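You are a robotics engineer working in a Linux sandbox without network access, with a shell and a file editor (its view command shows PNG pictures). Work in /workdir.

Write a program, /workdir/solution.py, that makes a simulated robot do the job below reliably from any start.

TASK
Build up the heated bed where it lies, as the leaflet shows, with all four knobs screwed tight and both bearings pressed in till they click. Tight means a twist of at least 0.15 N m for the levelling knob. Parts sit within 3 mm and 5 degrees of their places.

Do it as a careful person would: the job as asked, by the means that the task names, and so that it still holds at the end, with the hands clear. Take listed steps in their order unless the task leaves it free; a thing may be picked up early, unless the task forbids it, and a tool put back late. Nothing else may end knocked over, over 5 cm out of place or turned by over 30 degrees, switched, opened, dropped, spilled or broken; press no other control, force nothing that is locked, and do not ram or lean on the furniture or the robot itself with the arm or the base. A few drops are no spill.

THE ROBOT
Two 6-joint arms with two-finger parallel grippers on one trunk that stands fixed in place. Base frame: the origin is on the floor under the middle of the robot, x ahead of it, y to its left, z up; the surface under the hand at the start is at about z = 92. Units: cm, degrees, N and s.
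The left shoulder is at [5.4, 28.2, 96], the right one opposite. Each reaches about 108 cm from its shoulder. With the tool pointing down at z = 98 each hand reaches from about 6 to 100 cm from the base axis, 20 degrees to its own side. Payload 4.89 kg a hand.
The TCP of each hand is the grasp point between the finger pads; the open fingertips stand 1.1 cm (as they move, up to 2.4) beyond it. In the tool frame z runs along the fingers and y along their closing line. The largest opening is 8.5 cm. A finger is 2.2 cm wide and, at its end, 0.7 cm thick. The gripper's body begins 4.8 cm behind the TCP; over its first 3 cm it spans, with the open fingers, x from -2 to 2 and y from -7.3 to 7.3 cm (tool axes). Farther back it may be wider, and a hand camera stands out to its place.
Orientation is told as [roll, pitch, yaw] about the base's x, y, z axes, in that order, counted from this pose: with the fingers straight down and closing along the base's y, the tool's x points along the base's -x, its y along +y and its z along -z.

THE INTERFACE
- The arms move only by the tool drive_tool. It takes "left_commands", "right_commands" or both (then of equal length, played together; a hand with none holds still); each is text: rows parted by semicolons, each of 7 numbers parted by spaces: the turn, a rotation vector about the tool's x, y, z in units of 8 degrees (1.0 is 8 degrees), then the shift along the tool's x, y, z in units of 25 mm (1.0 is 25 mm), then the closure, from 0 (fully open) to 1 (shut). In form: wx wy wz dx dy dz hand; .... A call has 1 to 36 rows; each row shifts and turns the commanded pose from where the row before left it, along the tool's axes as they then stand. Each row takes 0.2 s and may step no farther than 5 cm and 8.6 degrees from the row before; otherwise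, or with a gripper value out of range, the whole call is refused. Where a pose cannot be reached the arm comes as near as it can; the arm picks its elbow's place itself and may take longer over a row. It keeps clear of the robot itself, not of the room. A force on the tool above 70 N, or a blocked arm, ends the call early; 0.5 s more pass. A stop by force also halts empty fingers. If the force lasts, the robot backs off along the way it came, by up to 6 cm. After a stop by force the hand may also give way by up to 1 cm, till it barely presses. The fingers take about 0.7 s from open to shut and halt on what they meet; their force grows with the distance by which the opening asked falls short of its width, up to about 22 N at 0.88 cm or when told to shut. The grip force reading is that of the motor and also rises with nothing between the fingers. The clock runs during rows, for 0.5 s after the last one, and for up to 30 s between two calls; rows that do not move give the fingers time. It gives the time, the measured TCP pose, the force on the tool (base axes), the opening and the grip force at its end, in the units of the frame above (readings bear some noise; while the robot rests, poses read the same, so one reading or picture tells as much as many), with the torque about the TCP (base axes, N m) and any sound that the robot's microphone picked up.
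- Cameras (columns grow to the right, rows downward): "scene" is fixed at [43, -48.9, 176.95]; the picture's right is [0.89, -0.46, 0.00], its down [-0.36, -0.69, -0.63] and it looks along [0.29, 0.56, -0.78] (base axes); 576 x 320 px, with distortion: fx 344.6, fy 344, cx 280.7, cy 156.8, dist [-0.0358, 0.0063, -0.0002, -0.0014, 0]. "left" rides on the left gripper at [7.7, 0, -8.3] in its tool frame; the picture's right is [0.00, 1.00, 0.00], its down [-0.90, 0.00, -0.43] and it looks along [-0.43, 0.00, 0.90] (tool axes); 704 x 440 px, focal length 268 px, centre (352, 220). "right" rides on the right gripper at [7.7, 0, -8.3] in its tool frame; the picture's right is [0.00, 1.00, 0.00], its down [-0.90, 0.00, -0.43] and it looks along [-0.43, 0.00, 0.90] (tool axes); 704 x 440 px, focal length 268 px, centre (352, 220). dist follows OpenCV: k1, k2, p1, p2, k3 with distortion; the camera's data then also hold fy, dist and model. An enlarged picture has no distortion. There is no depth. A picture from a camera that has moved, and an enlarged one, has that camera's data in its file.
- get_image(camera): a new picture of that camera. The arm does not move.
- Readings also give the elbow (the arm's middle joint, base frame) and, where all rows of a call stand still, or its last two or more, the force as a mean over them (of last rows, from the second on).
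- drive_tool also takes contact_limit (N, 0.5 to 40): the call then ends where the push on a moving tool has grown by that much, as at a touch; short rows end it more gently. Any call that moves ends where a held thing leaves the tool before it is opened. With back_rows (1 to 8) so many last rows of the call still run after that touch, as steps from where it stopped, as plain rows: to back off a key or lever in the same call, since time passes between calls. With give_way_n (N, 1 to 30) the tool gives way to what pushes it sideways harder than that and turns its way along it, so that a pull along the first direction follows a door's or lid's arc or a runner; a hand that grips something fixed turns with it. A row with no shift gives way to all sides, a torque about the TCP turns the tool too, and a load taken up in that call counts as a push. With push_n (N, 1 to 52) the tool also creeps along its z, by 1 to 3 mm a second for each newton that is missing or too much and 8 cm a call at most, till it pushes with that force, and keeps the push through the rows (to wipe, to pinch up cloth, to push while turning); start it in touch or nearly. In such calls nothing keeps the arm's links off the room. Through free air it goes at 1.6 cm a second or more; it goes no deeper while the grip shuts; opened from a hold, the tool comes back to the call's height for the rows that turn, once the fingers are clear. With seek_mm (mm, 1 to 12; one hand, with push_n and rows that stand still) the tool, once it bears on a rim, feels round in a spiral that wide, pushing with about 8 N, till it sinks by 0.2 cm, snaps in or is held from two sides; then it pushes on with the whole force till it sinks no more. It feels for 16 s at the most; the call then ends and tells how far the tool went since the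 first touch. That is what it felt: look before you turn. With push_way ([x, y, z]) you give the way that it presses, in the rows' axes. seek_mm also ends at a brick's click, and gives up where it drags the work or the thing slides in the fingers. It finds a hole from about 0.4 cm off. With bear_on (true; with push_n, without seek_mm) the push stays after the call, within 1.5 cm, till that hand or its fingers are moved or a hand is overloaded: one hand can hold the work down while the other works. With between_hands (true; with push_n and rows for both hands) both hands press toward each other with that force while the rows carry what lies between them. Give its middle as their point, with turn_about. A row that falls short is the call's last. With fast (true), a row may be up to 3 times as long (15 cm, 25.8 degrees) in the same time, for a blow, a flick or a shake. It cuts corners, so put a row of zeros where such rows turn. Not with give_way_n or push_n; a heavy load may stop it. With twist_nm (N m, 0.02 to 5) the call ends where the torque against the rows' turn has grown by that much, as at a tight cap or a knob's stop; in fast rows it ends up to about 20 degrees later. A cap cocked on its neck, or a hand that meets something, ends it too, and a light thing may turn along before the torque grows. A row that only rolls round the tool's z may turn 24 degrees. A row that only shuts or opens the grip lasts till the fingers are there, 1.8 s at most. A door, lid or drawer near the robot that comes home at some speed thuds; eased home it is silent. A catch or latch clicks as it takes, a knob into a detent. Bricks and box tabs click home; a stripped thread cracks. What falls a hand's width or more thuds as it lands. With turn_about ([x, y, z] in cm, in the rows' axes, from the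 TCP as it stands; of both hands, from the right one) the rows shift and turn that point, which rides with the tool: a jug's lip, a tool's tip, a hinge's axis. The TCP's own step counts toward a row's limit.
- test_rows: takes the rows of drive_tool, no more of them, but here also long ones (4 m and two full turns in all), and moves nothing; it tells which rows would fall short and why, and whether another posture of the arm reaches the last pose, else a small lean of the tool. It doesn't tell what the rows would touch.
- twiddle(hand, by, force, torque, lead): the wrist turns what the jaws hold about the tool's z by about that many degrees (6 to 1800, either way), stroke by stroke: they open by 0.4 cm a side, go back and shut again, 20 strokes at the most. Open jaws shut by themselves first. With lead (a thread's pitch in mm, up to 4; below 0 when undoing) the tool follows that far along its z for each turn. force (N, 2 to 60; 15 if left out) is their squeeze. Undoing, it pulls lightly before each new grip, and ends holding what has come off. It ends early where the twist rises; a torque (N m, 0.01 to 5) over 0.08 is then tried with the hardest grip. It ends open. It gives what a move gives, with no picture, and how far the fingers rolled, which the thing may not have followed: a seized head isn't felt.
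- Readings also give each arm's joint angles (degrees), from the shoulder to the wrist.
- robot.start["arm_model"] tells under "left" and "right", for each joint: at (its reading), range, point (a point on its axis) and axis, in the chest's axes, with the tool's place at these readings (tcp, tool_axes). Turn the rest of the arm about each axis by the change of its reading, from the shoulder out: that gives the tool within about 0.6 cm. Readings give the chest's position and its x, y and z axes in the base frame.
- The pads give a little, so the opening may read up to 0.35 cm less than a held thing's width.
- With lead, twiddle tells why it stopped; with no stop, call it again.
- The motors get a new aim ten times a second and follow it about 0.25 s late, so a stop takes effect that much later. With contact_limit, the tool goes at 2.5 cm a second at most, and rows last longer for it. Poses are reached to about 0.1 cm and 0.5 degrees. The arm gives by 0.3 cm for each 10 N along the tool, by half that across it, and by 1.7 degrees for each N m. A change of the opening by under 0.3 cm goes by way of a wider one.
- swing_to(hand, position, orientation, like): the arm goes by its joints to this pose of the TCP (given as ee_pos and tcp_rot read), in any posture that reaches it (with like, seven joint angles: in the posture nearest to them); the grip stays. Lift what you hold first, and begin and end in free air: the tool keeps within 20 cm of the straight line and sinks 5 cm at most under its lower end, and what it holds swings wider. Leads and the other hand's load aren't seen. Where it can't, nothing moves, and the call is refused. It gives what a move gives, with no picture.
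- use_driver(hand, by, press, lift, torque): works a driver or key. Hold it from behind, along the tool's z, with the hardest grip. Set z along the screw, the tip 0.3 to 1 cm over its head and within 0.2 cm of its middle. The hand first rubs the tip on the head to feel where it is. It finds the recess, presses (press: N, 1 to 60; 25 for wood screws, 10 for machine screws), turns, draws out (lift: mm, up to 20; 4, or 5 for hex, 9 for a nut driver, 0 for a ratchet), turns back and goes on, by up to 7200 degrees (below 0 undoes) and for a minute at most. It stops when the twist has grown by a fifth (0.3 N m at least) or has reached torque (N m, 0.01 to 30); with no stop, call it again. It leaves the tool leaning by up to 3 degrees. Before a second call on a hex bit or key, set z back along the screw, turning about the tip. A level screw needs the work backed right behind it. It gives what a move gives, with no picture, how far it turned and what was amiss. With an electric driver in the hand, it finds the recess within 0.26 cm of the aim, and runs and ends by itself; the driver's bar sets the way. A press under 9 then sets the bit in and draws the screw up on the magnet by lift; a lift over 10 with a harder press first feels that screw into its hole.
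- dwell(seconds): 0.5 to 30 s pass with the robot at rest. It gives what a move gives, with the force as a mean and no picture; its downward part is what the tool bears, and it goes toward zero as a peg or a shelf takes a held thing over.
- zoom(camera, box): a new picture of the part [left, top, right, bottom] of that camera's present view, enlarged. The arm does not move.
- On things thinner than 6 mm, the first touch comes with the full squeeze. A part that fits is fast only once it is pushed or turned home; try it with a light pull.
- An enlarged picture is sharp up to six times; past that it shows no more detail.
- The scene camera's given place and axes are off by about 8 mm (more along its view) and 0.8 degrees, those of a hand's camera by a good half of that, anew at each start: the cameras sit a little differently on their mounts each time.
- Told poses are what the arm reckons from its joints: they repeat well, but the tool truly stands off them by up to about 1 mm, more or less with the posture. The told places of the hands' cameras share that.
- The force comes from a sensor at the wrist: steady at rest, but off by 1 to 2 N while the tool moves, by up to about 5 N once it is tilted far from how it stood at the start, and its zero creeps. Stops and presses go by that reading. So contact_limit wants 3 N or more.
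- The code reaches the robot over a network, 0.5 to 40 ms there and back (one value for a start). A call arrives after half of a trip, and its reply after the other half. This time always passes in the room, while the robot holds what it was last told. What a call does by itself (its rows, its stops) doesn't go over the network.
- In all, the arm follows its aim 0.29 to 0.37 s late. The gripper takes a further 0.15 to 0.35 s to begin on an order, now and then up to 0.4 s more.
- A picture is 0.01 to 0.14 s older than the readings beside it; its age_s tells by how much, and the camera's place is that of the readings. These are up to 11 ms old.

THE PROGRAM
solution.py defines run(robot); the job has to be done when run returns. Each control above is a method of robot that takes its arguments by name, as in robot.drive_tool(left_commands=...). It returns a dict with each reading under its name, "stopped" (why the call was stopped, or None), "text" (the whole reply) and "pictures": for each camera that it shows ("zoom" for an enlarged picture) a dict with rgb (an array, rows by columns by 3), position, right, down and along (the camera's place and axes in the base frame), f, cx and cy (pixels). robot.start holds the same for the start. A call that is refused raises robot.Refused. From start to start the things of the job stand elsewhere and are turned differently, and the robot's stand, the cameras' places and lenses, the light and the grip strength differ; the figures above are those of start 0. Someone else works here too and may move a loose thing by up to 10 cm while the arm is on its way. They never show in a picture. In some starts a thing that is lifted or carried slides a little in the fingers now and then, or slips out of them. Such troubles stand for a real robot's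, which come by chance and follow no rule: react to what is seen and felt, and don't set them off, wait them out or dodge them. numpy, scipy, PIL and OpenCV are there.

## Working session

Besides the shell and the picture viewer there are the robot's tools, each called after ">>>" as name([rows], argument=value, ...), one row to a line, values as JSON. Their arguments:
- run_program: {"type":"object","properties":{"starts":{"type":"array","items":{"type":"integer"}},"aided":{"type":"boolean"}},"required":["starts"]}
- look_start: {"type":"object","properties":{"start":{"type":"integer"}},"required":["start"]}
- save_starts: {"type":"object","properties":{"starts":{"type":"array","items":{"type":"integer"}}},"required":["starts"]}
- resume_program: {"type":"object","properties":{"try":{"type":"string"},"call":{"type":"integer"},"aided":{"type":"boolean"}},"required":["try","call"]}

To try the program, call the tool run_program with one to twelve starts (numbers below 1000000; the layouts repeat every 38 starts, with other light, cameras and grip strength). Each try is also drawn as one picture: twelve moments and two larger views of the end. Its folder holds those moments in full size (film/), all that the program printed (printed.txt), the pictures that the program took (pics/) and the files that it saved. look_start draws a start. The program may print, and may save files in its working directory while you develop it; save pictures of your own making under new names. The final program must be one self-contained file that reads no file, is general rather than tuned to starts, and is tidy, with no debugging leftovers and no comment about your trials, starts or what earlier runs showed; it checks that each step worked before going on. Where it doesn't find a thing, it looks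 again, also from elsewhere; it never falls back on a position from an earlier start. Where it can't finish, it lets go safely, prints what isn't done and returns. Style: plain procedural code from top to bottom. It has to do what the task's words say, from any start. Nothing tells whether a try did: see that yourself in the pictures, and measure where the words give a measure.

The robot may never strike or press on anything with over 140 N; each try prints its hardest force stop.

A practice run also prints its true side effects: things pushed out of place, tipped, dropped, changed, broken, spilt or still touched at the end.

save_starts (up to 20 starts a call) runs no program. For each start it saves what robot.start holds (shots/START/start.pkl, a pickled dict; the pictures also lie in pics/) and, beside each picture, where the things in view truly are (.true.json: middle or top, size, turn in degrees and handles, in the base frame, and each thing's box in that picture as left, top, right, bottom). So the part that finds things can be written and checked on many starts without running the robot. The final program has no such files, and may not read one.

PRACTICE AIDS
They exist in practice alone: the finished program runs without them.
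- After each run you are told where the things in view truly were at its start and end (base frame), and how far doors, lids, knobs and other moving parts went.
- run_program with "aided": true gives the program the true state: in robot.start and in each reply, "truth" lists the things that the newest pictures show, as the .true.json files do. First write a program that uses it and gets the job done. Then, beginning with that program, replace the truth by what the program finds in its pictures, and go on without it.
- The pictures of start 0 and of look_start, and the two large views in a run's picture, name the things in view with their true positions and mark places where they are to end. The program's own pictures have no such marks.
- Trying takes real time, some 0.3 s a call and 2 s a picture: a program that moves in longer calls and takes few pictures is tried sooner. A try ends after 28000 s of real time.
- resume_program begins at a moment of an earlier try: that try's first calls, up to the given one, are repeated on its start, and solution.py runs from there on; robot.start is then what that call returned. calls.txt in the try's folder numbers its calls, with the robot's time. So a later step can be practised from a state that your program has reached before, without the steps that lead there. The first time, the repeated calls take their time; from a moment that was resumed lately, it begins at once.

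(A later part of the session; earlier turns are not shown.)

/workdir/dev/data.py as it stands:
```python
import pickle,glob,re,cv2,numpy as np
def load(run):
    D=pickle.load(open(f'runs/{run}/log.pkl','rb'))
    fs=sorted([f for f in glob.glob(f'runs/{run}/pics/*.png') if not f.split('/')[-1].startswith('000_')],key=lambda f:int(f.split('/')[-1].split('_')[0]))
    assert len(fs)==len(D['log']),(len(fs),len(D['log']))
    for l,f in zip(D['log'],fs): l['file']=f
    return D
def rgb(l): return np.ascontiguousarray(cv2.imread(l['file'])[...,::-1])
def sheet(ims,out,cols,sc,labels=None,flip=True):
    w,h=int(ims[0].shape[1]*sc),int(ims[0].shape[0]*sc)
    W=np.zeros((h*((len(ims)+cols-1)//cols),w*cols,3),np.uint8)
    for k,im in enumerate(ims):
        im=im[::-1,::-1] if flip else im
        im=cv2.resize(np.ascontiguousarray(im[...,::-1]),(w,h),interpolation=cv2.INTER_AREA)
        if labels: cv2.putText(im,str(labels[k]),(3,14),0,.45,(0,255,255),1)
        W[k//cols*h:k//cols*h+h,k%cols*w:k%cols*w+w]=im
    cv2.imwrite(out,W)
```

```bash
cd /workdir && sed -n 1,300p dev/p5_act.py
```

```text
# ---------------------------------------------------------------- moving the working hand

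def parking_pose(hand):
    return np.array([42, 40 * SIDE[hand], TABLE_Z + 28]), TOOL_DOWN


def use(hand):
    """Makes this the working hand, once the other one is out of the way."""
    if now.hand != hand:
        travel(parking_pose(now.hand), 8.5)
    now.hand = hand


def lift_needed(poses, width, room):
    """For each pose, by how much it must rise for the hand and its load to have this room."""
    if now.bed is None:
        return np.zeros(len(poses))
    heights = height_map(without=now.held, widen=2.2)
    body = gripper(round(width, 1))
    if now.held:
        body = np.vstack([body, placed(inverse(now.grip), now.held.part.points)])
    return np.array([max(0, room - over(heights, placed(pose, body))) for pose in poses])


def held_pose():
    return compose(tool_pose(now.hand), inverse(now.grip))


def lose_held():
    """Notes that the held thing has left the fingers, so that it is first sought below them."""
    thing, pose = now.held, held_pose()
    thing.pose, now.held = shifted(pose, -over(height_map(without=thing), pose[0][None]) * UP), None
    return thing


def still_held():
    """Checks the fingers' opening."""
    if now.held and abs(opening(now.hand) - now.width) > 0.45:
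        raise Trouble(f"the {lose_held().part.name} is not in the fingers")


def go(poses, width=None, **options):
    """Drives through free air, where any stop means trouble."""
    why = drive(now.hand, poses, width, **options)
    if why:
        hold_still(now.hand, 3)
    still_held()
    if why:
        raise Trouble(why)


def travel(goal, width=None):
    """To the goal, over whatever stands in the way."""
    hand = now.hand
    now.aim[hand] = tool_pose(hand)
    poses = [now.aim[hand]] + path(hand, goal, 2.5 if now.held else 4.5)
    lifts = maximum_filter1d(lift_needed(poses, max(opening(hand), width or 0), 1.0), 3)
    go([within_reach(hand, shifted(pose, lift * UP), 0.3) for pose, lift in zip(poses, lifts)] + [goal] * 3, width)


def settle(goal):
    """To a nearby goal, correcting by the arm's readings."""
    for _ in range(3):
        now.aim[now.hand] = tool_pose(now.hand)
        go([goal] * 2)
        if np.linalg.norm(tool_pose(now.hand)[0] - goal[0]) < 0.04:
            break


def line(start, by, step):
    count = max(1, int(np.ceil(np.linalg.norm(by) / step)))
    return [shifted(start, by * k / count) for k in range(1, count + 1)]


def lower(by, limit, step=0.25):
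    """Feels its way along this shift; returns why it stopped, or None."""
    why = drive(now.hand, line(now.aim[now.hand], by, step), contact_limit=limit)
    still_held()
    return why


def rise(by, way=UP):
    poses = line(now.aim[now.hand], by * way, 1.0)
    go([within_reach(now.hand, pose, 0.3) for pose in poses] + [within_reach(now.hand, poses[-1], 0.3)])


def grip_to(width):
    hold_still(now.hand, 1, width)


def push(poses, force, **options):
    """Runs through the poses while pushing straight down."""
    down = [float(v) for v in -now.aim[now.hand][1][2]]
    drive(now.hand, poses, push_n=force, push_way=down, **options)
    still_held()


# ---------------------------------------------------------------- looking

def look(point=None, size=None):
    """A picture by the working hand: all that it sees, or so many cm around a point."""
    hand = now.hand
    if point is None:
        return as_picture(now.robot.get_image(camera=hand)["pictures"][hand], hand)
    whole = Record(**vars(now.whole[hand]))
    whole.told = compose(tool_pose(hand), now.eye[hand])
    full = np.array(whole.rgb.shape[1::-1])
    half = full / 2 * np.clip(size * pixels_per_cm(whole, point) / full[1], 1 / 6, 1)
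    middle = np.clip(project(whole, point), half, full - half)
    corners = [int(v) for v in np.r_[middle - half, middle + half]]
    picture = as_picture(now.robot.zoom(camera=hand, box=corners)["pictures"]["zoom"], hand)
    picture.hidden = covered(picture, fingers(tool_pose(hand), opening(hand) - 0.1))
    return picture


def look_at(part, pose, spare=3.0):
    return look(placed(pose, part.middle), np.ptp(part.points, axis=0).max() + spare)


def view(point, swing, tilt, distance, off=0):
    """Brings the camera this far from the point, which it then sees off degrees from its middle."""
    hand = now.hand
    eye = now.eye[hand]
    R = tool_axes(heading(point - now.arm[hand].base) + swing, tilt)
    pose = within_reach(hand, (point - R @ (eye[0] + distance * turn(LEFT, -off) @ eye[1][:, 2]), R), 1)
    travel(within_reach(hand, shifted(pose, lift_needed([pose], 8.5, 2.0)[0] * UP), 1), 8.5)


def lookout(hand, ahead, aside):
    """A whole picture from high up, at this offset from the bed."""
    use(hand)
    at = now.bed[0] * (1, 1, 0) + (ahead, aside * SIDE[hand], TABLE_Z + 30)
    travel(within_reach(hand, (at, tool_axes(0, 15)), 1), 8.5)
    return look()


def locate_bed():
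    """Seeks the red bed from one place after another, and tells its corners apart by the terminals."""
    for x, y, hand in itertools.product((58, 72, 44), (10, 32), HANDS):
        use(hand)
        travel((np.array([x, y * SIDE[hand], TABLE_Z + 30]), tool_axes(0, 15)), 8.5)
        bed = find_bed(look())
        if bed is None:
            continue
        picture = look(bed[0], 24)
        bed = fit([picture], BED, bed, (2, 2, 0.01, 0.01, 0.01, 10), reaches=(1.5, 1, 0.5, 0.3, 0.2, 0.1))
        note("bed", bed[0], agreement([picture], BED, bed))  #dbg
        if agreement([picture], BED, bed) > 0.3:
            poses = [spun(bed, bed[0], yaw) for yaw in (0, 90, 180, 270)]
            if now.bed is None:
                now.bed = max(poses, key=lambda pose: terminals_shine(picture, pose))
            move_bed(max(poses, key=lambda pose: pose[1][:, 0] @ now.bed[1][:, 0]))
            now.bed_lost, now.bed_just_found = False, True
            return
    raise Trouble("the heated bed was not found")


def calibrate():
    """Learns how each hand's camera sits from views of the bed, and how wide the leaflet stands."""
    views = {}
    for hand in HANDS:
        whole = lookout(hand, -18, 8)
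        views[hand] = [look(now.bed[0], 22)]
        for swing, tilt, distance, off in ((-70, 0, 22, 0), (0, -10, 23, 10), (70, 0, 22, 0), (0, 25, 22, -3)):
            view(now.bed[0], swing, tilt, distance, off)
            views[hand].append(look(now.bed[0], 22))
        views[hand].append(whole)
    off = np.mean([fit_mount(views[hand][:-1], now.bed, 5)[0][2] for hand in HANDS]) - now.bed[0][2]
    level = shifted(now.bed, (off - np.clip(off, -0.2, 0.2)) * UP)
    for hand in HANDS:
        now.bed = fit_mount(views[hand][:-1], level, 0.001)
        note("calib", hand, now.bed[0], off, now.mount[hand][0], agreement(views[hand][:-1], BED, now.bed))  #dbg
        if agreement(views[hand][:-1], BED, now.bed) < 0.4:
            raise Trouble("the bed's edges were not seen clearly")
        now.leaflet[hand] = leaflet_edge(views[hand][-1])
    note("leaflet", now.leaflet)  #dbg


def middle_of(thing):
    return placed(thing.pose, thing.part.middle)


def missing(part):
    return part.count - sum(thing.part is part for thing in known_things())


def identify(spot, parts):
    """Takes an enlarged picture of the spot and notes which of these parts lies there, if any."""
    picture = look(spot, 18 if PLATE in parts else 11)
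    picture.hidden |= mask_of(picture, lookalikes(parts[0]))
    found = [(*find_pose([picture], part, spot), part) for part in parts]
    pose, score, part = max(found, key=lambda entry: entry[1])
    record("identify", [picture], part, pose, score)  #dbg
    new = Record(part=part, pose=pose, score=score, fitted=False, takes=0, turned=0)
    if any(np.linalg.norm((middle_of(new) - place)[:2]) < 3 for place in now.doubted):
        new.score = min(score, SURE)
    rivals = [thing for thing in now.things if thing.part in parts and not thing.fitted
              and np.linalg.norm((middle_of(thing) - middle_of(new))[:2]) < 1.5]
    if score > LIKELY and all(thing.score < score for thing in rivals):
        now.things = [thing for thing in now.things if thing not in rivals] + [new]


def survey(offsets):
    """Seeks the parts that are not known for sure, from lookouts at these offsets on both sides of the bed."""
    now.things = known_things()
    for hand, (ahead, aside) in itertools.product(sorted(HANDS, key=lambda hand: hand != now.hand), offsets):
        if all(missing(part) <= 0 for part in PARTS):
            break
        picture = lookout(hand, ahead, aside)
        for parts in ((PLATE,), (KNOB,), (LONG_SPACER,), (SHORT_SPACER,), (BEARING, BRACKET)):
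            for spot in spots(picture, parts[0]):
                sought = [part for part in parts if missing(part) > 0]
                if sought:
                    identify(spot, sought)
    note("survey", " ".join(f"{t.part.name[:3]}{middle_of(t)[:2].round().astype(int)}{t.score:.2f}" for t in now.things if not t.fitted))  #dbg


def at_rest(pictures, part, pose):
    """The pose made exact where the part plainly stands or lies flat, on the board or the table."""
    middle, R = placed(pose, part.middle), pose[1]
    highest = np.argmax(abs(R[2]))
    tip = lean_vector(R[:, highest] * np.sign(R[2, highest]))
    if np.linalg.norm(tip) > {PLATE: 2.5, BEARING: 25}.get(part, 7):
        return pose
    R = turn(tip, -1) @ R
    flat = middle - R @ part.middle, R
    if part is BEARING:
        flat, score = best_fit(pictures, part, nudged(flat, np.eye(3)), give=(1, 1, 1, 0.01, 0.01, 10), reaches=FINE)
        if score < agreement(pictures, part, pose) - 0.08:
            return pose
    for ground in now.bed[0][2] - np.array([BED_THICK, BED_THICK + BOARD_THICK]):
        gap = ground - placed(flat, part.points)[:, 2].min()
        if -0.14 < gap < 0.25:
            return shifted(flat, gap * UP)
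    return flat


def forget(thing):
    """Drops a thing from the list. Whatever looks pale at its place later is not taken for sure."""
    now.things.remove(thing)
    if thing.part.shine:
        now.doubted.append(middle_of(thing))


def examine(thing):
    """Measures how the thing lies, from two or three sides. One that isn't there is forgotten: False."""
    part, middle = thing.part, middle_of(thing)
    use(min(HANDS, key=lambda hand: np.linalg.norm(middle - now.arm[hand].base) - 6 * (hand == now.hand)))
    pictures = []
    for swing in (-35, 35, 0):
        view(middle, swing, 10 if swing else -15, 23)
        pictures.append(look(middle, 18 if part is PLATE else 13))
        pictures[-1].hidden |= mask_of(pictures[-1], lookalikes(part, thing))
        if len(pictures) > 1:
            pose, score = find_pose(pictures, part, middle, nudged(thing.pose, 2 * np.eye(3)))
            record("examine", pictures, part, pose, score)  #dbg
            if score > SURE or score < LIKELY - 0.15:
                break
    if score < LIKELY + (0 if part.colour else 0.1):
        forget(thing)
        return False
    thing.pose, thing.score = at_rest(pictures, part, pose), 1
    return True


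def move_bed(bed):
    """Notes the bed's new pose; what is fitted has moved with it."""
    for thing in now.things:
        if thing.fitted:
            thing.pose = compose(compose(bed, inverse(now.bed)), thing.pose)
    now.bed = bed


def see_bed():
    """The bed has some play between its stops: finds where it is now, as the working arm sees it.
    It goes by the bed's edges, but for a bearing by the plate's clips."""
    if now.held and now.held.part is BEARING:
        part, offset, picture = PLATE, PLATE_SEAT, look(placed(now.bed, PLATE_SEAT + UP), 12)
    else:
        part, offset, picture = BED, 0, look(tool_pose(now.hand)[0] * (0.5, 0.5, 0) + now.bed[0] * (0.5, 0.5, 1), 26)
    in_front = [thing for thing in now.things if thing.fitted and thing.part is not part]
    picture.hidden |= mask_of(picture, in_front + ([Record(part=now.held.part, pose=held_pose())] if now.held else []))
    guess = shifted(now.bed, offset)
    pose, score = best_fit([picture], part, [guess], give=(0.15, 0.15, 0.001, 0.001, 0.001, 0.7),
                           reaches=(0.4, 0.3, 0.2, 0.12, 0.1))
    record("bed", [picture], part, pose, score, guess)  #dbg
    moved, better = best_fit([picture], part, nudged(guess, 4 * np.eye(3)[:2]), give=(3, 3, 0.001, 0.001, 0.001, 5),
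                             reaches=(1.2, 0.8, 0.5, 0.3, 0.2, 0.12, 0.1))
    if better > score + 0.15:
        note("   BED MOVED", moved[0] - guess[0], better)  #dbg
        pose, score = moved, better
    if score > 0.2:
        move_bed(shifted(pose, -offset))
    elif not now.bed_just_found:
        now.bed_lost = True
        raise Trouble("the heated bed is not where it was")
    now.bed_just_found = False
```

```bash
cd /workdir && sed -n 300,580p dev/p5_act.py
```

```text
def see_held():
    """Finds how the held thing sits in the fingers by now; if it has slid, then most likely downward."""
    part, guess, axes = now.held.part, held_pose(), tool_pose(now.hand)[1]
    picture = look_at(part, guess, 2.5)
    pose, score = best_fit([picture], part, [guess], give=(0.06, 0.03, 0.15, 0.3, 2, 0.5), axes=axes, reaches=FINE)
    for guesses, give in (([shifted(guess, -depth * UP) for depth in (0.25, 0.5, 0.8)], (0.06, 0.03, 0.15, 0.3, 5, 0.5)),
                          (nudged(guess, axes.T[::2]), (0.3, 0.03, 0.3, 0.3, 15, 0.5))):
        slid, better = best_fit([picture], part, guesses, give=give, axes=axes, reaches=FINE)
        if better > score + 0.08:
            pose, score = slid, better
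        if score > LIKELY:
            break
    record("held", [picture], part, pose, score, guess)  #dbg
    if score < LIKELY - 0.15:
        raise Trouble(f"the {part.name} has shifted in the fingers")
    now.grip = compose(inverse(pose), tool_pose(now.hand))


def sits_at(part, pose, seat):
    """Whether the part is so near its seat that it must be down on its stud, or between its clips."""
    pose = compose(inverse(seat), plainest(part, pose))
    yaw = heading(pose[1][:, 0])
    yaw = yaw if part is BRACKET else wrap(2 * yaw) / 2 if part in (PLATE, BEARING) else 0
    highest = 0.85 if part is BEARING else 0.38
    return np.hypot(*pose[0][:2]) < 0.5 and -0.38 < pose[0][2] < highest and lean(pose) < 6 and abs(yaw) < 5


def see_seated(part, seat):
    """The pose of a part that should be at or over its seat, and its agreement with a picture."""
    picture = look_at(part, seat)
    guesses = [shifted(seat, height * UP) for height in (0, 0.4, 0.8)]
    pose, score = best_fit([picture], part, guesses, give=(0.05, 0.05, 0.5, 1.5, 1.5, 2), reaches=FINE)
    record("seated", [picture], part, pose, score, seat)  #dbg
    return pose, score


# ---------------------------------------------------------------- handling parts

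def take(thing, plan):
    """Makes sure that the thing is still there, grips it and lifts it a little."""
    part = thing.part
    use(plan.hand)
    pick = compose(thing.pose, plan.grip)
    way_up = unit(UP - pick[1][2, 1] * pick[1][:, 1])
    travel(within_reach(plan.hand, shifted(pick, 4.5 * way_up)), plan.width + WIDE_OPEN)
    picture = look_at(part, thing.pose, 4.0)
    yaw_give = 0.01 if part is KNOB or part in SPACERS else 2
    pose = fit([picture], part, thing.pose, (0.2, 0.2, 0.01, 0.01, 0.01, yaw_give), reaches=FINE)
    record("over", [picture], part, pose, agreement([picture], part, pose), thing.pose)  #dbg
    if agreement([picture], part, pose) < LIKELY - 0.1 or np.linalg.norm(pose[0] - thing.pose[0]) > 0.5:
        raise Trouble(f"the {part.name} has moved")
    pick = compose(pose, plan.grip)
    settle(shifted(pick, 2 * way_up))
    lower(-2 * way_up, 6, 0.4)
    if (tool_pose(plan.hand)[0] - pick[0]) @ way_up > 0.3:
        raise Trouble(f"the fingers met something over the {part.name}")
    grip_to(0)
    tool = tool_pose(plan.hand)
    now.held, now.width = thing, plan.width
    thing.takes += 1
    centred = shifted(pose, pick[1][:, 1] * (pick[1][:, 1] @ (tool[0] - pick[0])))
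    now.grip = compose(inverse(centred), (tool[0], pick[1]))
    note("   took", part.name, plan.hand, "w", opening(plan.hand), "off", (tool[0] - pick[0]) @ pick[1])  #dbg
    still_held()
    rise(3, way_up)


def release():
    grip_to(now.width + JUST_OPEN)
    now.held = None


def set_down(pose):
    """Puts the held thing on the table at this pose, and lets go."""
    thing = now.held
    travel(shifted(compose(pose, now.grip), 2.2 * UP))
    lower(-1.2 * UP, 5, 0.4) or lower(-1.5 * UP, 3.5, 0.15)
    thing.pose = plainest(thing.part, held_pose())
    note("   set down", thing.pose[0] - pose[0], now.reading[now.hand + "_wrist_force"])  #dbg
    release()
    rise(4)


def height_over(seat):
    """How far the held thing still is over its seat."""
    return held_pose()[0][2] - seat[0][2]


def slide_on(seat):
    """Lowers the held thing over its stud or studs, feeling for the hole if it catches. True once it is down."""
    part = now.held.part
    lower(-(height_over(seat) + 0.15) * UP, 4)
    note("   lowered", height_over(seat), now.reading[now.hand + "_wrist_force"])  #dbg
    on_tip = now.bed[0][2] + STUD_HEIGHT - seat[0][2]
    if height_over(seat) > max(on_tip - 0.6, 0.15):
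        before = tool_pose(now.hand)[0]  #dbg
        push([now.aim[now.hand]] * 5, 6, seek_mm=4)
        note("   sought", height_over(seat), tool_pose(now.hand)[0] - before)  #dbg
        if 0.15 < height_over(seat) < on_tip - 0.15:
            lower(-(height_over(seat) + 0.15) * UP, 5)
    if part is BRACKET and 0.2 < height_over(seat) < 1:
        push([spun(now.aim[now.hand], seat[0], yaw) for yaw in 4 * np.sin(np.linspace(0, 2 * np.pi, 24))], 4)
        note("   wiggled", height_over(seat))  #dbg
    return height_over(seat) < {KNOB: 0.2, BRACKET: 0.3}.get(part, 0.7)


def press_in(seat):
    """Presses the held bearing into its clips. True once it has clicked or lies between them."""
    now.sounds = ""
    drive(now.hand, line(now.aim[now.hand], -(height_over(seat) + 0.3) * UP, 0.15), contact_limit=20)
    note("   pressed", height_over(seat), now.sounds, now.reading[now.hand + "_wrist_force"])  #dbg
    if "snap" not in now.sounds:
        still_held()
    return height_over(seat) < 0.75


def press_home(bearing, seat):
    """Presses a bearing that lies between its clips right down, with shut fingers."""
    heights = height_map(without=bearing)
    plans = []
    for hand, tilt, yaw in itertools.product(HANDS, (0, 10, 20, 30), (0, 180)):
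        axes = seat[1] @ tool_axes(yaw, tilt)
        pose = placed(seat, BEARING.middle) - axes[:, 2] * (BEARING.middle[2] + tip_length(0)), axes
        plans.append((strain(hand, pose, 3, (0,), heights) + tilt / 5, hand, pose))
    cost, hand, pose = min(plans, key=lambda plan: plan[0])
    if cost == np.inf:
        raise Trouble("no hand can press the bearing in")
    use(hand)
    travel(shifted(pose, 3 * UP), 0)
    settle(shifted(pose, 1.2 * UP))
    lower(-2 * UP, 20, 0.15)
    height = tool_pose(hand)[0][2] - pose[0][2]
    note("   pressed home", height, now.sounds, now.reading[now.hand + "_wrist_force"])  #dbg
    rise(3)
    if not -0.45 < height < 0.25:
        raise Trouble("the bearing did not click in")


def arc(start, axis, degrees, step):
    count = max(1, int(np.ceil(abs(degrees) / step)))
    return [spun(start, axis, degrees * k / count) for k in range(1, count + 1)]


def put_on(plan):
    """Brings the held thing to its seat, lets go and checks by eye that it sits there."""
    thing, part = now.held, now.held.part
    on_bed = compose(inverse(now.bed), plan.pose)
    height = hover_height(part, plan.pose)
    for _ in range(3):
        travel(shifted(compose(compose(now.bed, on_bed), now.grip), height * UP))
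        see_held()
        see_bed()
        seat = compose(now.bed, on_bed)
        settle(shifted(compose(seat, now.grip), (height - 0.4) * UP))
        if press_in(seat) if part is BEARING else slide_on(seat):
            break
        rise(height - height_over(seat))
    else:
        raise Trouble(f"the {part.name} did not go home")
    thing.pose = seat = shifted(seat, (held_pose()[0] - seat[0]) * (1, 1, 0))
    if part is KNOB:
        push(arc(now.aim[now.hand], seat[0], -FIRST_TURN, 6), 4)
    release()
    rise(4.5)
    pose, score = see_seated(part, seat)
    if score < LIKELY - 0.15 or not sits_at(part, pose, seat):
        raise Trouble(f"the {part.name} does not look seated")
    if part is BEARING and ("snap" not in now.sounds or pose[0][2] - seat[0][2] > 0.3):
        press_home(thing, seat)


def let_go():
    """Frees the working hand after a trouble; what it holds goes on the table."""
    try:
        rise(4)
        if now.held:
            heights = height_map(without=now.held)
            for _, pose, height in set_down_targets(now.held, free_spot(now.held), now.grip):
                if strain(now.hand, compose(pose, now.grip), height, (now.width + JUST_OPEN,), heights, 0) < np.inf:
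                    return set_down(pose)
    except Trouble as trouble:
        note("   let_go:", trouble)  #dbg
    if now.held:
        drive(now.hand, line(now.aim[now.hand], -12 * UP, 0.4), contact_limit=4)
        lose_held()
        grip_to(now.width + JUST_OPEN)
        drive(now.hand, line(now.aim[now.hand], 5 * UP, 1))


# ---------------------------------------------------------------- screwing

THREAD_LENGTH, THREAD_TURN = 0.5, 2250  # cm and degrees from where a knob starts down to the plate
TIGHT, FIRM = 0.22, 0.3  # N m: the least twist that is accepted, and the one aimed at


def twist(axis):
    """The torque on the tool about the vertical through this point, in N m."""
    lever = (tool_pose(now.hand)[0] - axis) / 100
    return now.reading[now.hand + "_wrist_torque"][2] + np.cross(lever, now.reading[now.hand + "_wrist_force"])[2]


def foot_of(knob):
    """Where the knob's foot is on its stud, going by how far it has been turned."""
    return knob.pose[0] + THREAD_LENGTH * max(0, 1 - knob.turned / THREAD_TURN) * UP


def swing_back(plan, foot, yaw):
    """Opens the fingers round the knob and turns them from this yaw back to the start of a stroke."""
    grip_to(KNOB_OPEN)
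    now.aim[now.hand] = tool_pose(now.hand)
    poses = arc(knob_grip(foot, yaw, plan.tilt), foot, plan.first - yaw, 24)
    go(poses + poses[-1:], most_turn=25.5, fast=True)
    settle(poses[-1])


def grip_knob(width):
    grip_to(width)
    if opening(now.hand) < KNOB_HOLD + 0.1:
        raise Trouble("there is no knob between the fingers")


def stroke(plan, knob, first):
    """Runs the knob on with a light grip. Returns by how much the fingers turned, and whether it grew stiff."""
    grip_knob(KNOB_HOLD)
    start, span, why = now.aim[now.hand], plan.first - plan.last, None
    if first:
        push(arc(start, knob.pose[0], -min(span, 96), 8), 4)
    else:
        step = (16 if plan.tilt else 23) / (1 if knob.turned < 0.75 * THREAD_TURN else 1.5)
        why = drive(now.hand, arc(start, knob.pose[0], -span, step), most_turn=24, twist_nm=0.12, fast=plan.tilt > 0)
    note("      stroke", round(knob.turned), twist(knob.pose[0]), now.reading[now.hand + "_wrist_force"], opening(plan.hand))  #dbg
    return (heading(start[1][:, 1]) - heading(tool_pose(now.hand)[1][:, 1]) + 10) % 360 - 10, bool(why)


def tighten(plan, knob, step, goal):
    """Turns the knob on in small steps with the full grip, till the twist reaches the goal or the stroke ends.
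    Returns by how much the fingers turned, and the highest twist."""
    zero, twists = twist(knob.pose[0]), [0]
    grip_knob(0)
    while max(twists) < goal and step * len(twists) <= min(plan.first - plan.last, 16 * step):
        go(arc(now.aim[now.hand], knob.pose[0], -step, step))
        twists.append(twist(knob.pose[0]) - zero)
    note("      twists", round(knob.turned), np.array(twists))  #dbg
    return step * (len(twists) - 1), max(twists)


def screw_down(knob):
    """Turns the knob, stroke by stroke, till it is down on the plate and has felt tight twice running."""
    plan = plan_strokes(knob)
    note("   strokes", vars(plan))  #dbg
    use(plan.hand)
    yaw = (plan.first + plan.last) / 2
    travel(within_reach(plan.hand, shifted(knob_grip(foot_of(knob), yaw, plan.tilt), 4 * UP)), KNOB_OPEN)
    see_bed()
    around = knob_grip(foot_of(knob), yaw, plan.tilt)
    settle(within_reach(plan.hand, shifted(around, 1.5 * UP), 0.3))
    if lower(around[0] - tool_pose(plan.hand)[0], 6, 0.4):
        raise Trouble("the fingers met something over the knob")
    begun, stiff, felt_tight = knob.turned, False, 0
    while felt_tight < 2:
        if knob.turned > max(begun, THREAD_TURN) + 900:
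            raise Trouble("the knob turns without getting tight")
        swing_back(plan, foot_of(knob), yaw)
        if stiff:
            by, highest = tighten(plan, knob, 3, TIGHT) if felt_tight else tighten(plan, knob, 5, FIRM)
            stiff = highest > TIGHT and knob.turned > 0.85 * THREAD_TURN
            felt_tight = felt_tight + 1 if stiff else 0
        else:
            by, stiff = stroke(plan, knob, first=knob.turned == begun)
        yaw, knob.turned = plan.first - by, knob.turned + max(by, 10)
    grip_to(KNOB_OPEN)
    rise(4.5)
    see_bed()
    pose, score = see_seated(KNOB, knob.pose)
    if score < LIKELY - 0.15 or pose[0][2] - knob.pose[0][2] > 0.3:
        raise Trouble("the knob is stiff but does not look down on the plate")
```

```bash
cd /workdir && ls runs/016_start19 && grep -v "stroke\|twists" runs/016_start19/log.txt | sed -n '/INJECTED drop levelling/,$p' | cut -c1-200 | head -70; cat dev/rec.py dev/show.py dev/env.py dev/t_why.py
```

```text
calls.txt
film
film.png
log.pkl
log.txt
pics
printed.txt
solution.py
state132.pkl
state153.pkl
state198.pkl
state219.pkl
state376.pkl
state476.pkl
state604.pkl
state64.pkl
state88.pkl
state921.pkl
   350 c232 INJECTED drop levelling knob bed xy [-9.73  4.56  3.61]
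   350 c232 TROUBLE the levelling knob is not in the fingers
   359 c237    examine levellin 0.09 true [6.85 0.8  0.64] 14 at [65.35 -0.7  93.54] lean 30.14
   362 c240    identify levellin 0.88 true [-0.27  0.13  0.74] 14 at [58.23 -1.37 93.64] lean 163.96
   362 c240 survey lev[ 88 -39]0.92 lev[ 84 -29]0.94 lev[ 94 -31]0.96 lin[72 26]0.82 lin[79 26]0.78 lev[58 -1]0.88
   370 c244    examine levellin 0.88 true [-0.03  0.08 -0.04] 14 at [58.47 -1.42 92.86] lean 14.51
   370 c244 plan levelling knob aside right 1.22 tilt 0 -15
   378 c247    over levellin 0.87 true [-0.02 -0.05 -0.04] 14 d [ 0.01 -0.14  0.  ] [ 0. -0. -0.]
   385 c252    took levelling knob right w 3.25 off [ 0.01 -0.08  0.04]
   392 c256    set down [-0.05  0.01  0.  ] [-0.3, -0.5, 0.9]
   403 c262    examine levellin 0.90 true [ 0.02 -0.17  0.03] 0 at [52.42 -0.07 92.73] lean 1.33
   403 c262 plan levelling knob direct left 0.05 tilt 0 0
   411 c265    over levellin 0.89 true [ 0.06 -0.01  0.  ] 0 d [0.04 0.17 0.  ] [ 0.  0. -0.]
   418 c270    took levelling knob left w 3.25 off [-0.06 -0.11 -0.02]
   419 c271 TROUBLE the levelling knob is not in the fingers
   420 c272    stop: stopped in row 1 (left hand): the held thing left the tool; the commanded pose is now the measured one
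   421 c273    let_go: stopped in row 1 (left hand): the held thing left the tool; the commanded pose is now the measured one
   428 c277    examine levellin 0.90 true [0.03 0.07 0.02] 0 at [52.23  1.17 92.72] lean 0.87
   428 c277 plan levelling knob direct left 0.05 tilt 0 0
   432 c279    over levellin 0.89 true [0.03 0.07 0.  ] 0 d [-0.  0.  0.] [0. 0. 0.]
   439 c284    took levelling knob left w 3.28 off [-0.04  0.03  0.05]
   443 c287    held levellin 0.87 true [-0.1   0.09  0.12] 0 SHIFT [-0.1  -0.04  0.23] d [0.02 0.02 0.12] [0.   0.63 0.  ]
   443 c288    bed heated b 0.79 d [ 0.02 -0.01 -0.  ] [ 0.    0.   -0.14]
   449 c292    lowered 0.05 [-0.3, -1.0, 0.7]
   455 c296    seated levellin 0.81 true [-0.    0.04  0.08] 0 d [0.04 0.   0.08] [0.29 0.21 0.11]
   457 c298    bed heated b 0.90 d [0.02 0.02 0.  ] [-0.    0.   -0.14]
   565 c355    stop: stopped in row 8 (left hand): the torque grew by the amount asked; the commanded pose is now the measured one
   587 c375    bed heated b 0.83 d [-0.03  0.03 -0.  ] [ 0.    0.   -0.58]
   587 c376    seated levellin 0.71 true [-0.05  0.07  0.04] 0 d [-0.02 -0.02  0.04] [ 0.01 -0.14  0.03]
   587 c376 DONE levelling knob
   600 c381    examine levellin 0.88 true [-0.06 -0.12  0.01] 0 at [ 84.44 -29.02  93.61] lean 2.24
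   600 c381 plan levelling knob direct right 0.05 tilt 0 0
   604 c383    over levellin 0.89 true [-0.03 -0.1   0.  ] 0 d [0.03 0.01 0.  ] [-0.  0.  0.]
   611 c388    took levelling knob right w 3.25 off [-0.01  0.08  0.03]
   616 c391    held levellin 0.87 true [ 0.05 -0.05 -0.02] 1 SHIFT [ 0.02  0.04 -0.06] d [-0.   -0.03 -0.03] [-0.02  0.21 -0.  ]
   616 c392    bed heated b 0.82 d [-0.02 -0.12 -0.  ] [-0.   -0.    0.39]
   619 c394    lowered -0.04 [0.2, 0.2, -0.4]
   625 c398    seated levellin 0.77 true [-0.03 -0.08 -0.01] 0 d [-0.02 -0.04 -0.01] [ 0.13  0.09 -0.02]
   634 c401    bed heated b 0.68 d [ 0.04  0.11 -0.  ] [-0.    0.   -0.15]
   737 c453    stop: stopped in row 7 (left hand): the torque grew by the amount asked; the commanded pose is now the measured one
   760 c475    bed heated b 0.88 d [0.03 0.03 0.  ] [ 0.   -0.   -0.64]
   760 c476    seated levellin 0.74 true [-0.04  0.03  0.05] 0 d [-0.02 -0.01  0.05] [-0.07 -0.09  0.04]
   760 c476 DONE levelling knob
   773 c481    examine levellin 0.87 true [-0.06 -0.1   0.08] 0 at [ 94.74 -31.1   92.78] lean 1.67
   773 c481 plan levelling knob direct right 1.30 tilt 10 10
   777 c483    over levellin 0.89 true [-0.01 -0.07  0.  ] 0 d [0.05 0.03 0.  ] [-0.  0.  0.]
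   783 c488    took levelling knob right w 3.25 off [-0.03 -0.02 -0.01]
   787 c491    HEARD thud
   790 c492 INJECTED drop levelling knob bed xy [ 13.36 -10.02  10.35]
   790 c492 TROUBLE the levelling knob is not in the fingers
   799 c497    examine levellin 0.21 true [-1.43  1.15  1.66] 3 at [ 87.87 -18.35  95.26] lean 65.95
   815 c506 survey lev[ 88 -39]0.92 lin[72 26]0.82 lin[79 26]0.78
   824 c511    examine levellin 0.89 true [-0.07 -0.12  0.05] 0 at [ 87.73 -39.02  93.65] lean 1.92
   824 c511 plan levelling knob direct right 0.06 tilt 0 0
   828 c513    over levellin 0.86 true [-0.02 -0.1   0.  ] 0 d [0.05 0.02 0.  ] [0. 0. 0.]
   835 c518    took levelling knob right w 3.37 off [-0.05 -0.02 -0.03]
   840 c521    held levellin 0.72 true [ 0.06 -0.03  0.06] 1 SHIFT [0.04 0.03 0.04] d [-0.   -0.03 -0.01] [-0.01  0.25  0.  ]
   840 c522    bed heated b 0.90 d [-0.06 -0.1   0.  ] [0.   0.   0.28]
   846 c526    lowered -0.03 [0.5, -0.5, -0.2]
   852 c530    seated levellin 0.70 true [-0.07 -0.14 -0.04] 0 d [-0.02 -0.06 -0.04] [ 0.17  0.08 -0.06]
   854 c532    bed heated b 0.88 d [-0.   -0.01  0.  ] [0.   0.   0.04]
   953 c584    stop: stopped in row 6 (right hand): the torque grew by the amount asked; the commanded pose is now the measured one
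   974 c603    bed heated b 0.78 d [-0.02  0.03 -0.  ] [-0.    0.   -0.22]
   974 c604    seated levellin 0.77 true [-0.09 -0.08  0.06] 0 d [0.01 0.01 0.05] [-0.12 -0.16 -0.03]
   974 c604 DONE levelling knob
   993 c613 survey lin[72 26]0.82 lin[79 26]0.78
  1008 c622 survey lin[72 26]0.82 lin[79 26]0.78
  1030 c636    identify levellin 0.52 true [39.36 73.38 -2.05] 0 at [108.26  73.98  93.95] lean 144.11
  1038 c640 survey lin[72 26]0.82 lin[79 26]0.78 lev[108  74]0.52
  1043 c641    stop: stopped in row 22 (left hand): the force on the tool passed its limit at 70 N (the readings are from after the stop); th
exec(open('/workdir/dev/env.py').read())
import os
K={p.name:p for p in PARTS+(BED,)}
def note(*a): pass
def record(*a): pass
def load_log(run):
    L=pickle.load(open(f'/workdir/runs/{run}/log.pkl','rb'))
    for l in L: l['run']=run
    return L
@functools.lru_cache(None)
def files_of(run):
    fs=sorted([f for f in glob.glob(f'/workdir/runs/{run}/pics/*.png') if not f.split('/')[-1].startswith('000_')],key=lambda f:int(f.split('/')[-1].split('_')[0]))
    cs=[int(l.split()[0]) for l in open(f'/workdir/runs/{run}/calls.txt') if l.split()[3] in('zoom','get_image')]
    assert len(fs)==len(cs),(len(fs),len(cs))
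    return dict(zip(cs,fs))
def pics_of(l):
    now.mount=l['mount']; out=[]
    for call,hand,shot in l['pics']:
        f=[files_of(l['run'])[call]]
        s=dict(shot); s['rgb']=np.ascontiguousarray(cv2.imread(f[0])[...,::-1]); p=as_picture(s,hand); p.raw=s['rgb']; p.call=call; out.append(p)
    out[-1].hidden=covered(out[-1],fingers(l['tool'],l['width']-0.1))
    return out
# show.py out run:call[:tag] ...
exec(open('/workdir/dev/rec.py').read())
ims=[];labels=[]
for a in sys.argv[2:]:
    run,call,*tag=a.split(':'); L=load_log(run)
    ls=[l for l in L if l['pics'][-1][0]==int(call) and (not tag or l['tag']==tag[0])]
    l=ls[0]
    for p in pics_of(l):
        im=p.raw
        if l['ref'] is not None: im=draw(p,K[l['part']],l['ref'],im,(0,255,0))
        ims.append(draw(p,K[l['part']],l['pose'],im)); labels.append(f"{run[-6:]} {p.call} {l['tag']} {l['score']:.2f}")
sheet(ims,sys.argv[1],2 if len(ims)<=4 else 3,1.0 if len(ims)<=4 else .7,labels)
import sys,glob,time
sys.path.insert(0,'/workdir/dev')
from data import *
for f in sorted(glob.glob('/workdir/dev/p[0-9]_*.py')):
    exec(compile(open(f).read(),f,'exec'))
np.set_printoptions(precision=3,suppress=True,linewidth=170)
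def pic_of(l):
    s=dict(l['pic']); 
    if 'rgb' not in s: s['rgb']=rgb(l)
    p=as_picture(s,l['hand']); p.raw=s['rgb']; return p
def reset(): now.mount={h:(np.zeros(3),np.eye(3)) for h in HANDS}
def draw(p,part,pose,im=None,col=(255,0,255)):
    im=(p.raw if im is None else im).copy()
    for a in outline(p,part,pose,4)[1]: cv2.circle(im,(int(a[0]*16),int(a[1]*16)),12,col,-1,cv2.LINE_AA,4)
    return im
RUNS=(3,4,5,9,12,15,23,30)
exec(open('/workdir/dev/rec.py').read())
from collections import Counter
def restore(run,n=None):
    fs=sorted(glob.glob(f'/workdir/runs/{run}/state*.pkl'),key=lambda f:int(f.split('state')[1][:-4]))
    S=pickle.load(open(fs[-1] if n is None else f'/workdir/runs/{run}/state{n}.pkl','rb'))
    s=pickle.load(open(f"/workdir/shots/{int(run.split('start')[1])%38}/start.pkl",'rb')); now.arm={h:read_arm(s,h) for h in HANDS}
    now.bed,now.mount,now.leaflet=S['bed'],S['mount'],S['leaflet']; now.things=[Record(**dict(t,part=K[t['part']])) for t in S['things']]
def why(th,cands):
    heights=height_map(without=th); floor=placed(th.pose,th.part.points)[:,2].min()+th.part.floor; cnt=Counter()
    for cost,grip,width in cands:
        pick=compose(th.pose,grip)
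        if placed(pick,gripper(width))[:,2].min()<floor: r='floor'
        else:
            r=[]
            for h in HANDS:
                a=posture(h,pick); sp=min(a.spare,posture(h,shifted(pick,2*UP)).spare)
                r.append('reach' if sp<.5 else 'roll' if abs(a.roll)>166 else 'wrist' if over(heights,a.wrist[None])<9 else 'room' if any(over(heights,placed(pick,gripper(w)))<.15 for w in (width,width+WIDE_OPEN)) else 'ok')
            r=(width,)+tuple(r)
        cnt[r]+=1
    print(cnt)
if __name__=='__main__':
  for run,part in (('013_start1',BRACKET),('013_start30',SHORT_SPACER)):
    restore(run)
    for t in now.things: print('  ',t.part.name,middle_of(t),round(t.score,2),t.pose[1][:,0],t.pose[1][:,2])
    th=max([t for t in now.things if t.part is part],key=lambda t:t.score)
    why(th,grips(th,range(-60,36,5),np.arange(-0.9,1,0.3)))
```

View /workdir/runs/016_start19/film.png

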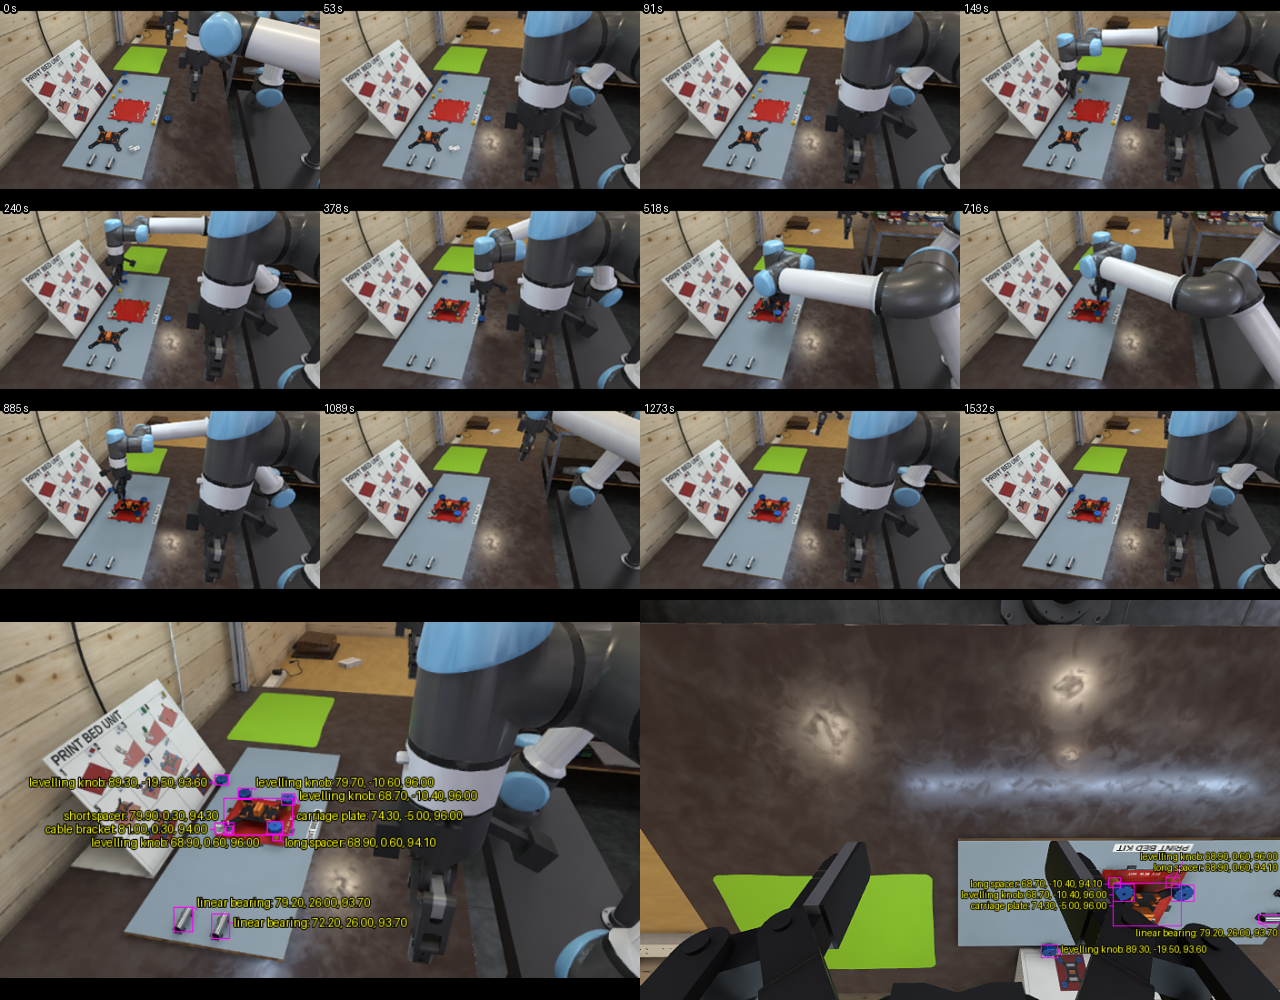

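```bash
cd /workdir && cat dev/data.py | head -40; ls shots/0 shots/0/pics; python - <<'E'
import json,glob
import numpy as np
t=json.load(open(sorted(glob.glob('/workdir/shots/0/pics/*scene*.true.json'))[0]))
print(json.dumps(t)[:1500])
E
sed -n '640,650p' runs/016_start19/calls.txt | cut -c1-250; grep -n "stop:" runs/016_start19/log.txt | cut -c1-140 | tail -12
```

```text
import pickle,glob,re,cv2,numpy as np
def load(run):
    D=pickle.load(open(f'runs/{run}/log.pkl','rb'))
    fs=sorted([f for f in glob.glob(f'runs/{run}/pics/*.png') if not f.split('/')[-1].startswith('000_')],key=lambda f:int(f.split('/')[-1].split('_')[0]))
    assert len(fs)==len(D['log']),(len(fs),len(D['log']))
    for l,f in zip(D['log'],fs): l['file']=f
    return D
def rgb(l): return np.ascontiguousarray(cv2.imread(l['file'])[...,::-1])
def sheet(ims,out,cols,sc,labels=None,flip=True):
    w,h=int(ims[0].shape[1]*sc),int(ims[0].shape[0]*sc)
    W=np.zeros((h*((len(ims)+cols-1)//cols),w*cols,3),np.uint8)
    for k,im in enumerate(ims):
        im=im[::-1,::-1] if flip else im
        im=cv2.resize(np.ascontiguousarray(im[...,::-1]),(w,h),interpolation=cv2.INTER_AREA)
        if labels: cv2.putText(im,str(labels[k]),(3,14),0,.45,(0,255,255),1)
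        W[k//cols*h:k//cols*h+h,k%cols*w:k%cols*w+w]=im
    cv2.imwrite(out,W)
shots/0:
pics
start.pkl

shots/0/pics:
000_left.json
000_left.png
000_left.true.json
000_right.json
000_right.png
000_right.true.json
000_scene.json
000_scene.png
000_scene.true.json
{"time_s": 0.0, "things": [{"name": "cable bracket", "centre": [68.0, 42.3, 93.7], "size": [1.6, 3.9, 1.6], "yaw": 107.0, "tilt": 0, "foot_top_z": [92.9, 94.5], "box": [216, 102, 228, 110]}, {"name": "short spacer", "centre": [87.4, -21.7, 93.6], "size": [1.6, 1.6, 1.4], "yaw": 119.0, "tilt": 0, "foot_top_z": [92.9, 94.3], "box": [371, 219, 378, 227]}, {"name": "long spacer", "centre": [82.2, -2.2, 93.8], "size": [1.6, 1.6, 1.8], "yaw": -17.0, "tilt": 0, "foot_top_z": [92.9, 94.7], "box": [318, 175, 324, 182]}, {"name": "long spacer", "centre": [78.2, -5.9, 93.8], "size": [1.6, 1.6, 1.8], "yaw": -29.0, "tilt": 0, "foot_top_z": [92.9, 94.7], "box": [313, 188, 319, 197]}, {"name": "long spacer", "centre": [102.2, -22.0, 92.9], "size": [1.6, 1.6, 1.8], "yaw": -150.0, "tilt": 0, "foot_top_z": [92.0, 93.8], "box": [413, 199, 420, 208]}, {"name": "carriage plate", "centre": [82.3, 29.0, 93.9], "size": [13.1, 13.1, 2.1], "yaw": -86.0, "tilt": 0, "foot_top_z": [92.9, 95.0], "box": [251, 99, 300, 134]}, {"name": "levelling knob", "centre": [66.7, 9.7, 93.6], "size": [3.4, 3.4, 1.4], "yaw": -54.0, "tilt": 0, "foot_top_z": [92.9, 94.3], "box": [252, 165, 263, 175]}, {"name": "levelling knob", "centre": [70.4, -29.1, 92.7], "size": [3.4, 3.4, 1.4], "yaw": 60.0, "tilt": 0, "foot_top_z": [92.0, 93.4], "box": [331, 269, 345, 283]}, {"name": "levelling knob", "centre": [67.3, -6.6, 93.6], "size": [3.4, 3.4, 1.4], "yaw": -53.0, "tilt": 0, "foot_top_z": [92.9, 94.3], "box": [278, 204, 290, 216
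640 1037.5 s get_image
641 1042.6 s drive_tool
642 1043.9 s drive_tool
643 1045.6 s drive_tool
644 1050.0 s drive_tool
645 1050.1 s get_image
646 1053.0 s drive_tool
647 1053.1 s get_image
648 1055.9 s drive_tool
649 1058.8 s drive_tool
650 1058.8 s get_image
109:   420 c272    stop: stopped in row 1 (left hand): the held thing left the tool; the commanded pose is now the measured one
128:   565 c355    stop: stopped in row 8 (left hand): the torque grew by the amount asked; the commanded pose is now the measured one
152:   737 c453    stop: stopped in row 7 (left hand): the torque grew by the amount asked; the commanded pose is now the measured one
185:   953 c584    stop: stopped in row 6 (right hand): the torque grew by the amount asked; the commanded pose is now the measured one
196:  1043 c641    stop: stopped in row 22 (left hand): the force on the tool passed its limit at 70 N (the readings are from after the stop
202:  1113 c681    stop: stopped in row 15 (left hand): the force on the tool passed its limit at 81 N (the readings are from after the stop
208:  1184 c721    stop: stopped in row 15 (left hand): the force on the tool passed its limit at 84 N (the readings are from after the stop
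214:  1254 c761    stop: stopped in row 15 (left hand): the force on the tool passed its limit at 70 N (the readings are from after the stop
220:  1323 c801    stop: stopped in row 15 (left hand): the force on the tool passed its limit at 70 N (the readings are from after the stop
226:  1393 c841    stop: stopped in row 15 (left hand): the force on the tool passed its limit at 118 N (the readings are from after the sto
232:  1464 c881    stop: stopped in row 15 (left hand): the force on the tool passed its limit at 76 N (the readings are from after the stop
```

```bash
cd /workdir && python - <<'E'
import json,glob
import numpy as np
np.set_printoptions(precision=1,suppress=True,linewidth=200)
allp=[];names=set()
for s in range(38):
    T={}
    for f in glob.glob(f'/workdir/shots/{s}/pics/*.true.json'):
        for t in json.load(open(f))['things']:
            T[(t['name'],tuple(t.get('centre',t.get('top',[0]))))]=t
    names|={k[0] for k in T}
    b=[t for t in T.values() if t['name']=='heated bed']
    if not b: print(s,'no bed'); continue
    b=np.array(b[0]['centre'])
    P=np.array([t['centre'] for t in T.values() if t['name']!='heated bed' and 'centre' in t])
    d=P-b
    print(s,'bed',b[:2],len(P),'dx',d[:,0].min().round(1),d[:,0].max().round(1),'dy',d[:,1].min().round(1),d[:,1].max().round(1),'xmax',P[:,0].max())
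    allp.append(d)
print(names)
d=np.vstack(allp); 
import cv2
im=np.full((500,1100,3),255,np.uint8)
f=lambda x,y:(int(550-y*9),int(250-x*7))
cv2.rectangle(im,f(14.5,35),f(-14.5,-35),(0,0,0),1); cv2.rectangle(im,f(8,8),f(-8,-8),(0,0,255),1)
for p in d: cv2.circle(im,f(p[0],p[1]),3,(255,0,0),-1)
cv2.imwrite('/workdir/tmp_zone.png',im)
E
```

```text
0 no bed
1 no bed
2 no bed
3 bed [74.3 10. ] 13 dx -16.4 13.4 dy -33.2 31.0 xmax 87.7
4 no bed
5 no bed
6 bed [79.3  0. ] 13 dx -13.8 12.1 dy -39.1 31.0 xmax 91.4
7 no bed
8 no bed
9 no bed
10 bed [84.3  5. ] 13 dx -19.9 7.1 dy -37.5 31.0 xmax 91.4
11 bed [69.3  0. ] 13 dx -18.6 11.3 dy -30.8 31.0 xmax 80.6
12 bed [79.3 15. ] 13 dx -16.5 20.5 dy -38.2 40.5 xmax 99.8
13 bed [74.3  0. ] 13 dx -13.6 22.5 dy -44.1 33.2 xmax 96.8
14 bed [74.3 10. ] 13 dx -15.3 13.8 dy -37.7 42.9 xmax 88.1
15 bed [74.3  5. ] 13 dx -15.9 22.1 dy -36.8 32.8 xmax 96.4
16 bed [79.3  0. ] 13 dx -18.9 23.6 dy -37.6 31.0 xmax 102.9
17 bed [74.3  0. ] 13 dx -19.3 23.5 dy -34.1 31.0 xmax 97.8
18 bed [69.3  0. ] 13 dx -21.5 11.1 dy -29.8 31.0 xmax 80.4
19 bed [74.3 -5. ] 13 dx -18.4 20.5 dy -33.9 31.0 xmax 94.8
20 bed [74.3  5. ] 13 dx -17.7 20.6 dy -30.2 31.0 xmax 94.9
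21 no bed
22 no bed
23 bed [69.3  5. ] 13 dx -15.9 16.8 dy -33.7 31.0 xmax 86.1
24 no bed
25 bed [79.3 10. ] 13 dx -17.3 13.0 dy -38.9 31.0 xmax 92.3
26 bed [79.3  0. ] 13 dx -16.5 22.2 dy -42.6 38.8 xmax 101.5
27 bed [74.3  0. ] 13 dx -14.1 8.2 dy -37.4 31.0 xmax 82.5
28 bed [69.3  5. ] 13 dx -17.1 14.0 dy -36.1 31.0 xmax 83.3
29 bed [79.3 10. ] 13 dx -17.8 13.6 dy -28.3 31.9 xmax 92.9
30 bed [84.3 15. ] 13 dx -17.6 13.6 dy -37.9 31.0 xmax 97.9
31 no bed
32 bed [69.3  5. ] 13 dx -16.7 23.2 dy -35.7 37.1 xmax 92.5
33 bed [69.3 10. ] 13 dx -18.5 12.3 dy -33.8 31.0 xmax 81.6
34 bed [79.3  5. ] 13 dx -17.6 10.0 dy -37.2 39.3 xmax 89.3
35 bed [79.3  5. ] 13 dx -17.8 22.0 dy -34.4 31.0 xmax 101.3
36 bed [69.3 10. ] 13 dx -18.1 25.3 dy -29.7 31.0 xmax 94.6
37 no bed
{'heated bed', 'carriage plate', 'cable bracket', 'short spacer', 'bed kit board', 'long spacer', 'levelling knob', 'linear bearing'}
```

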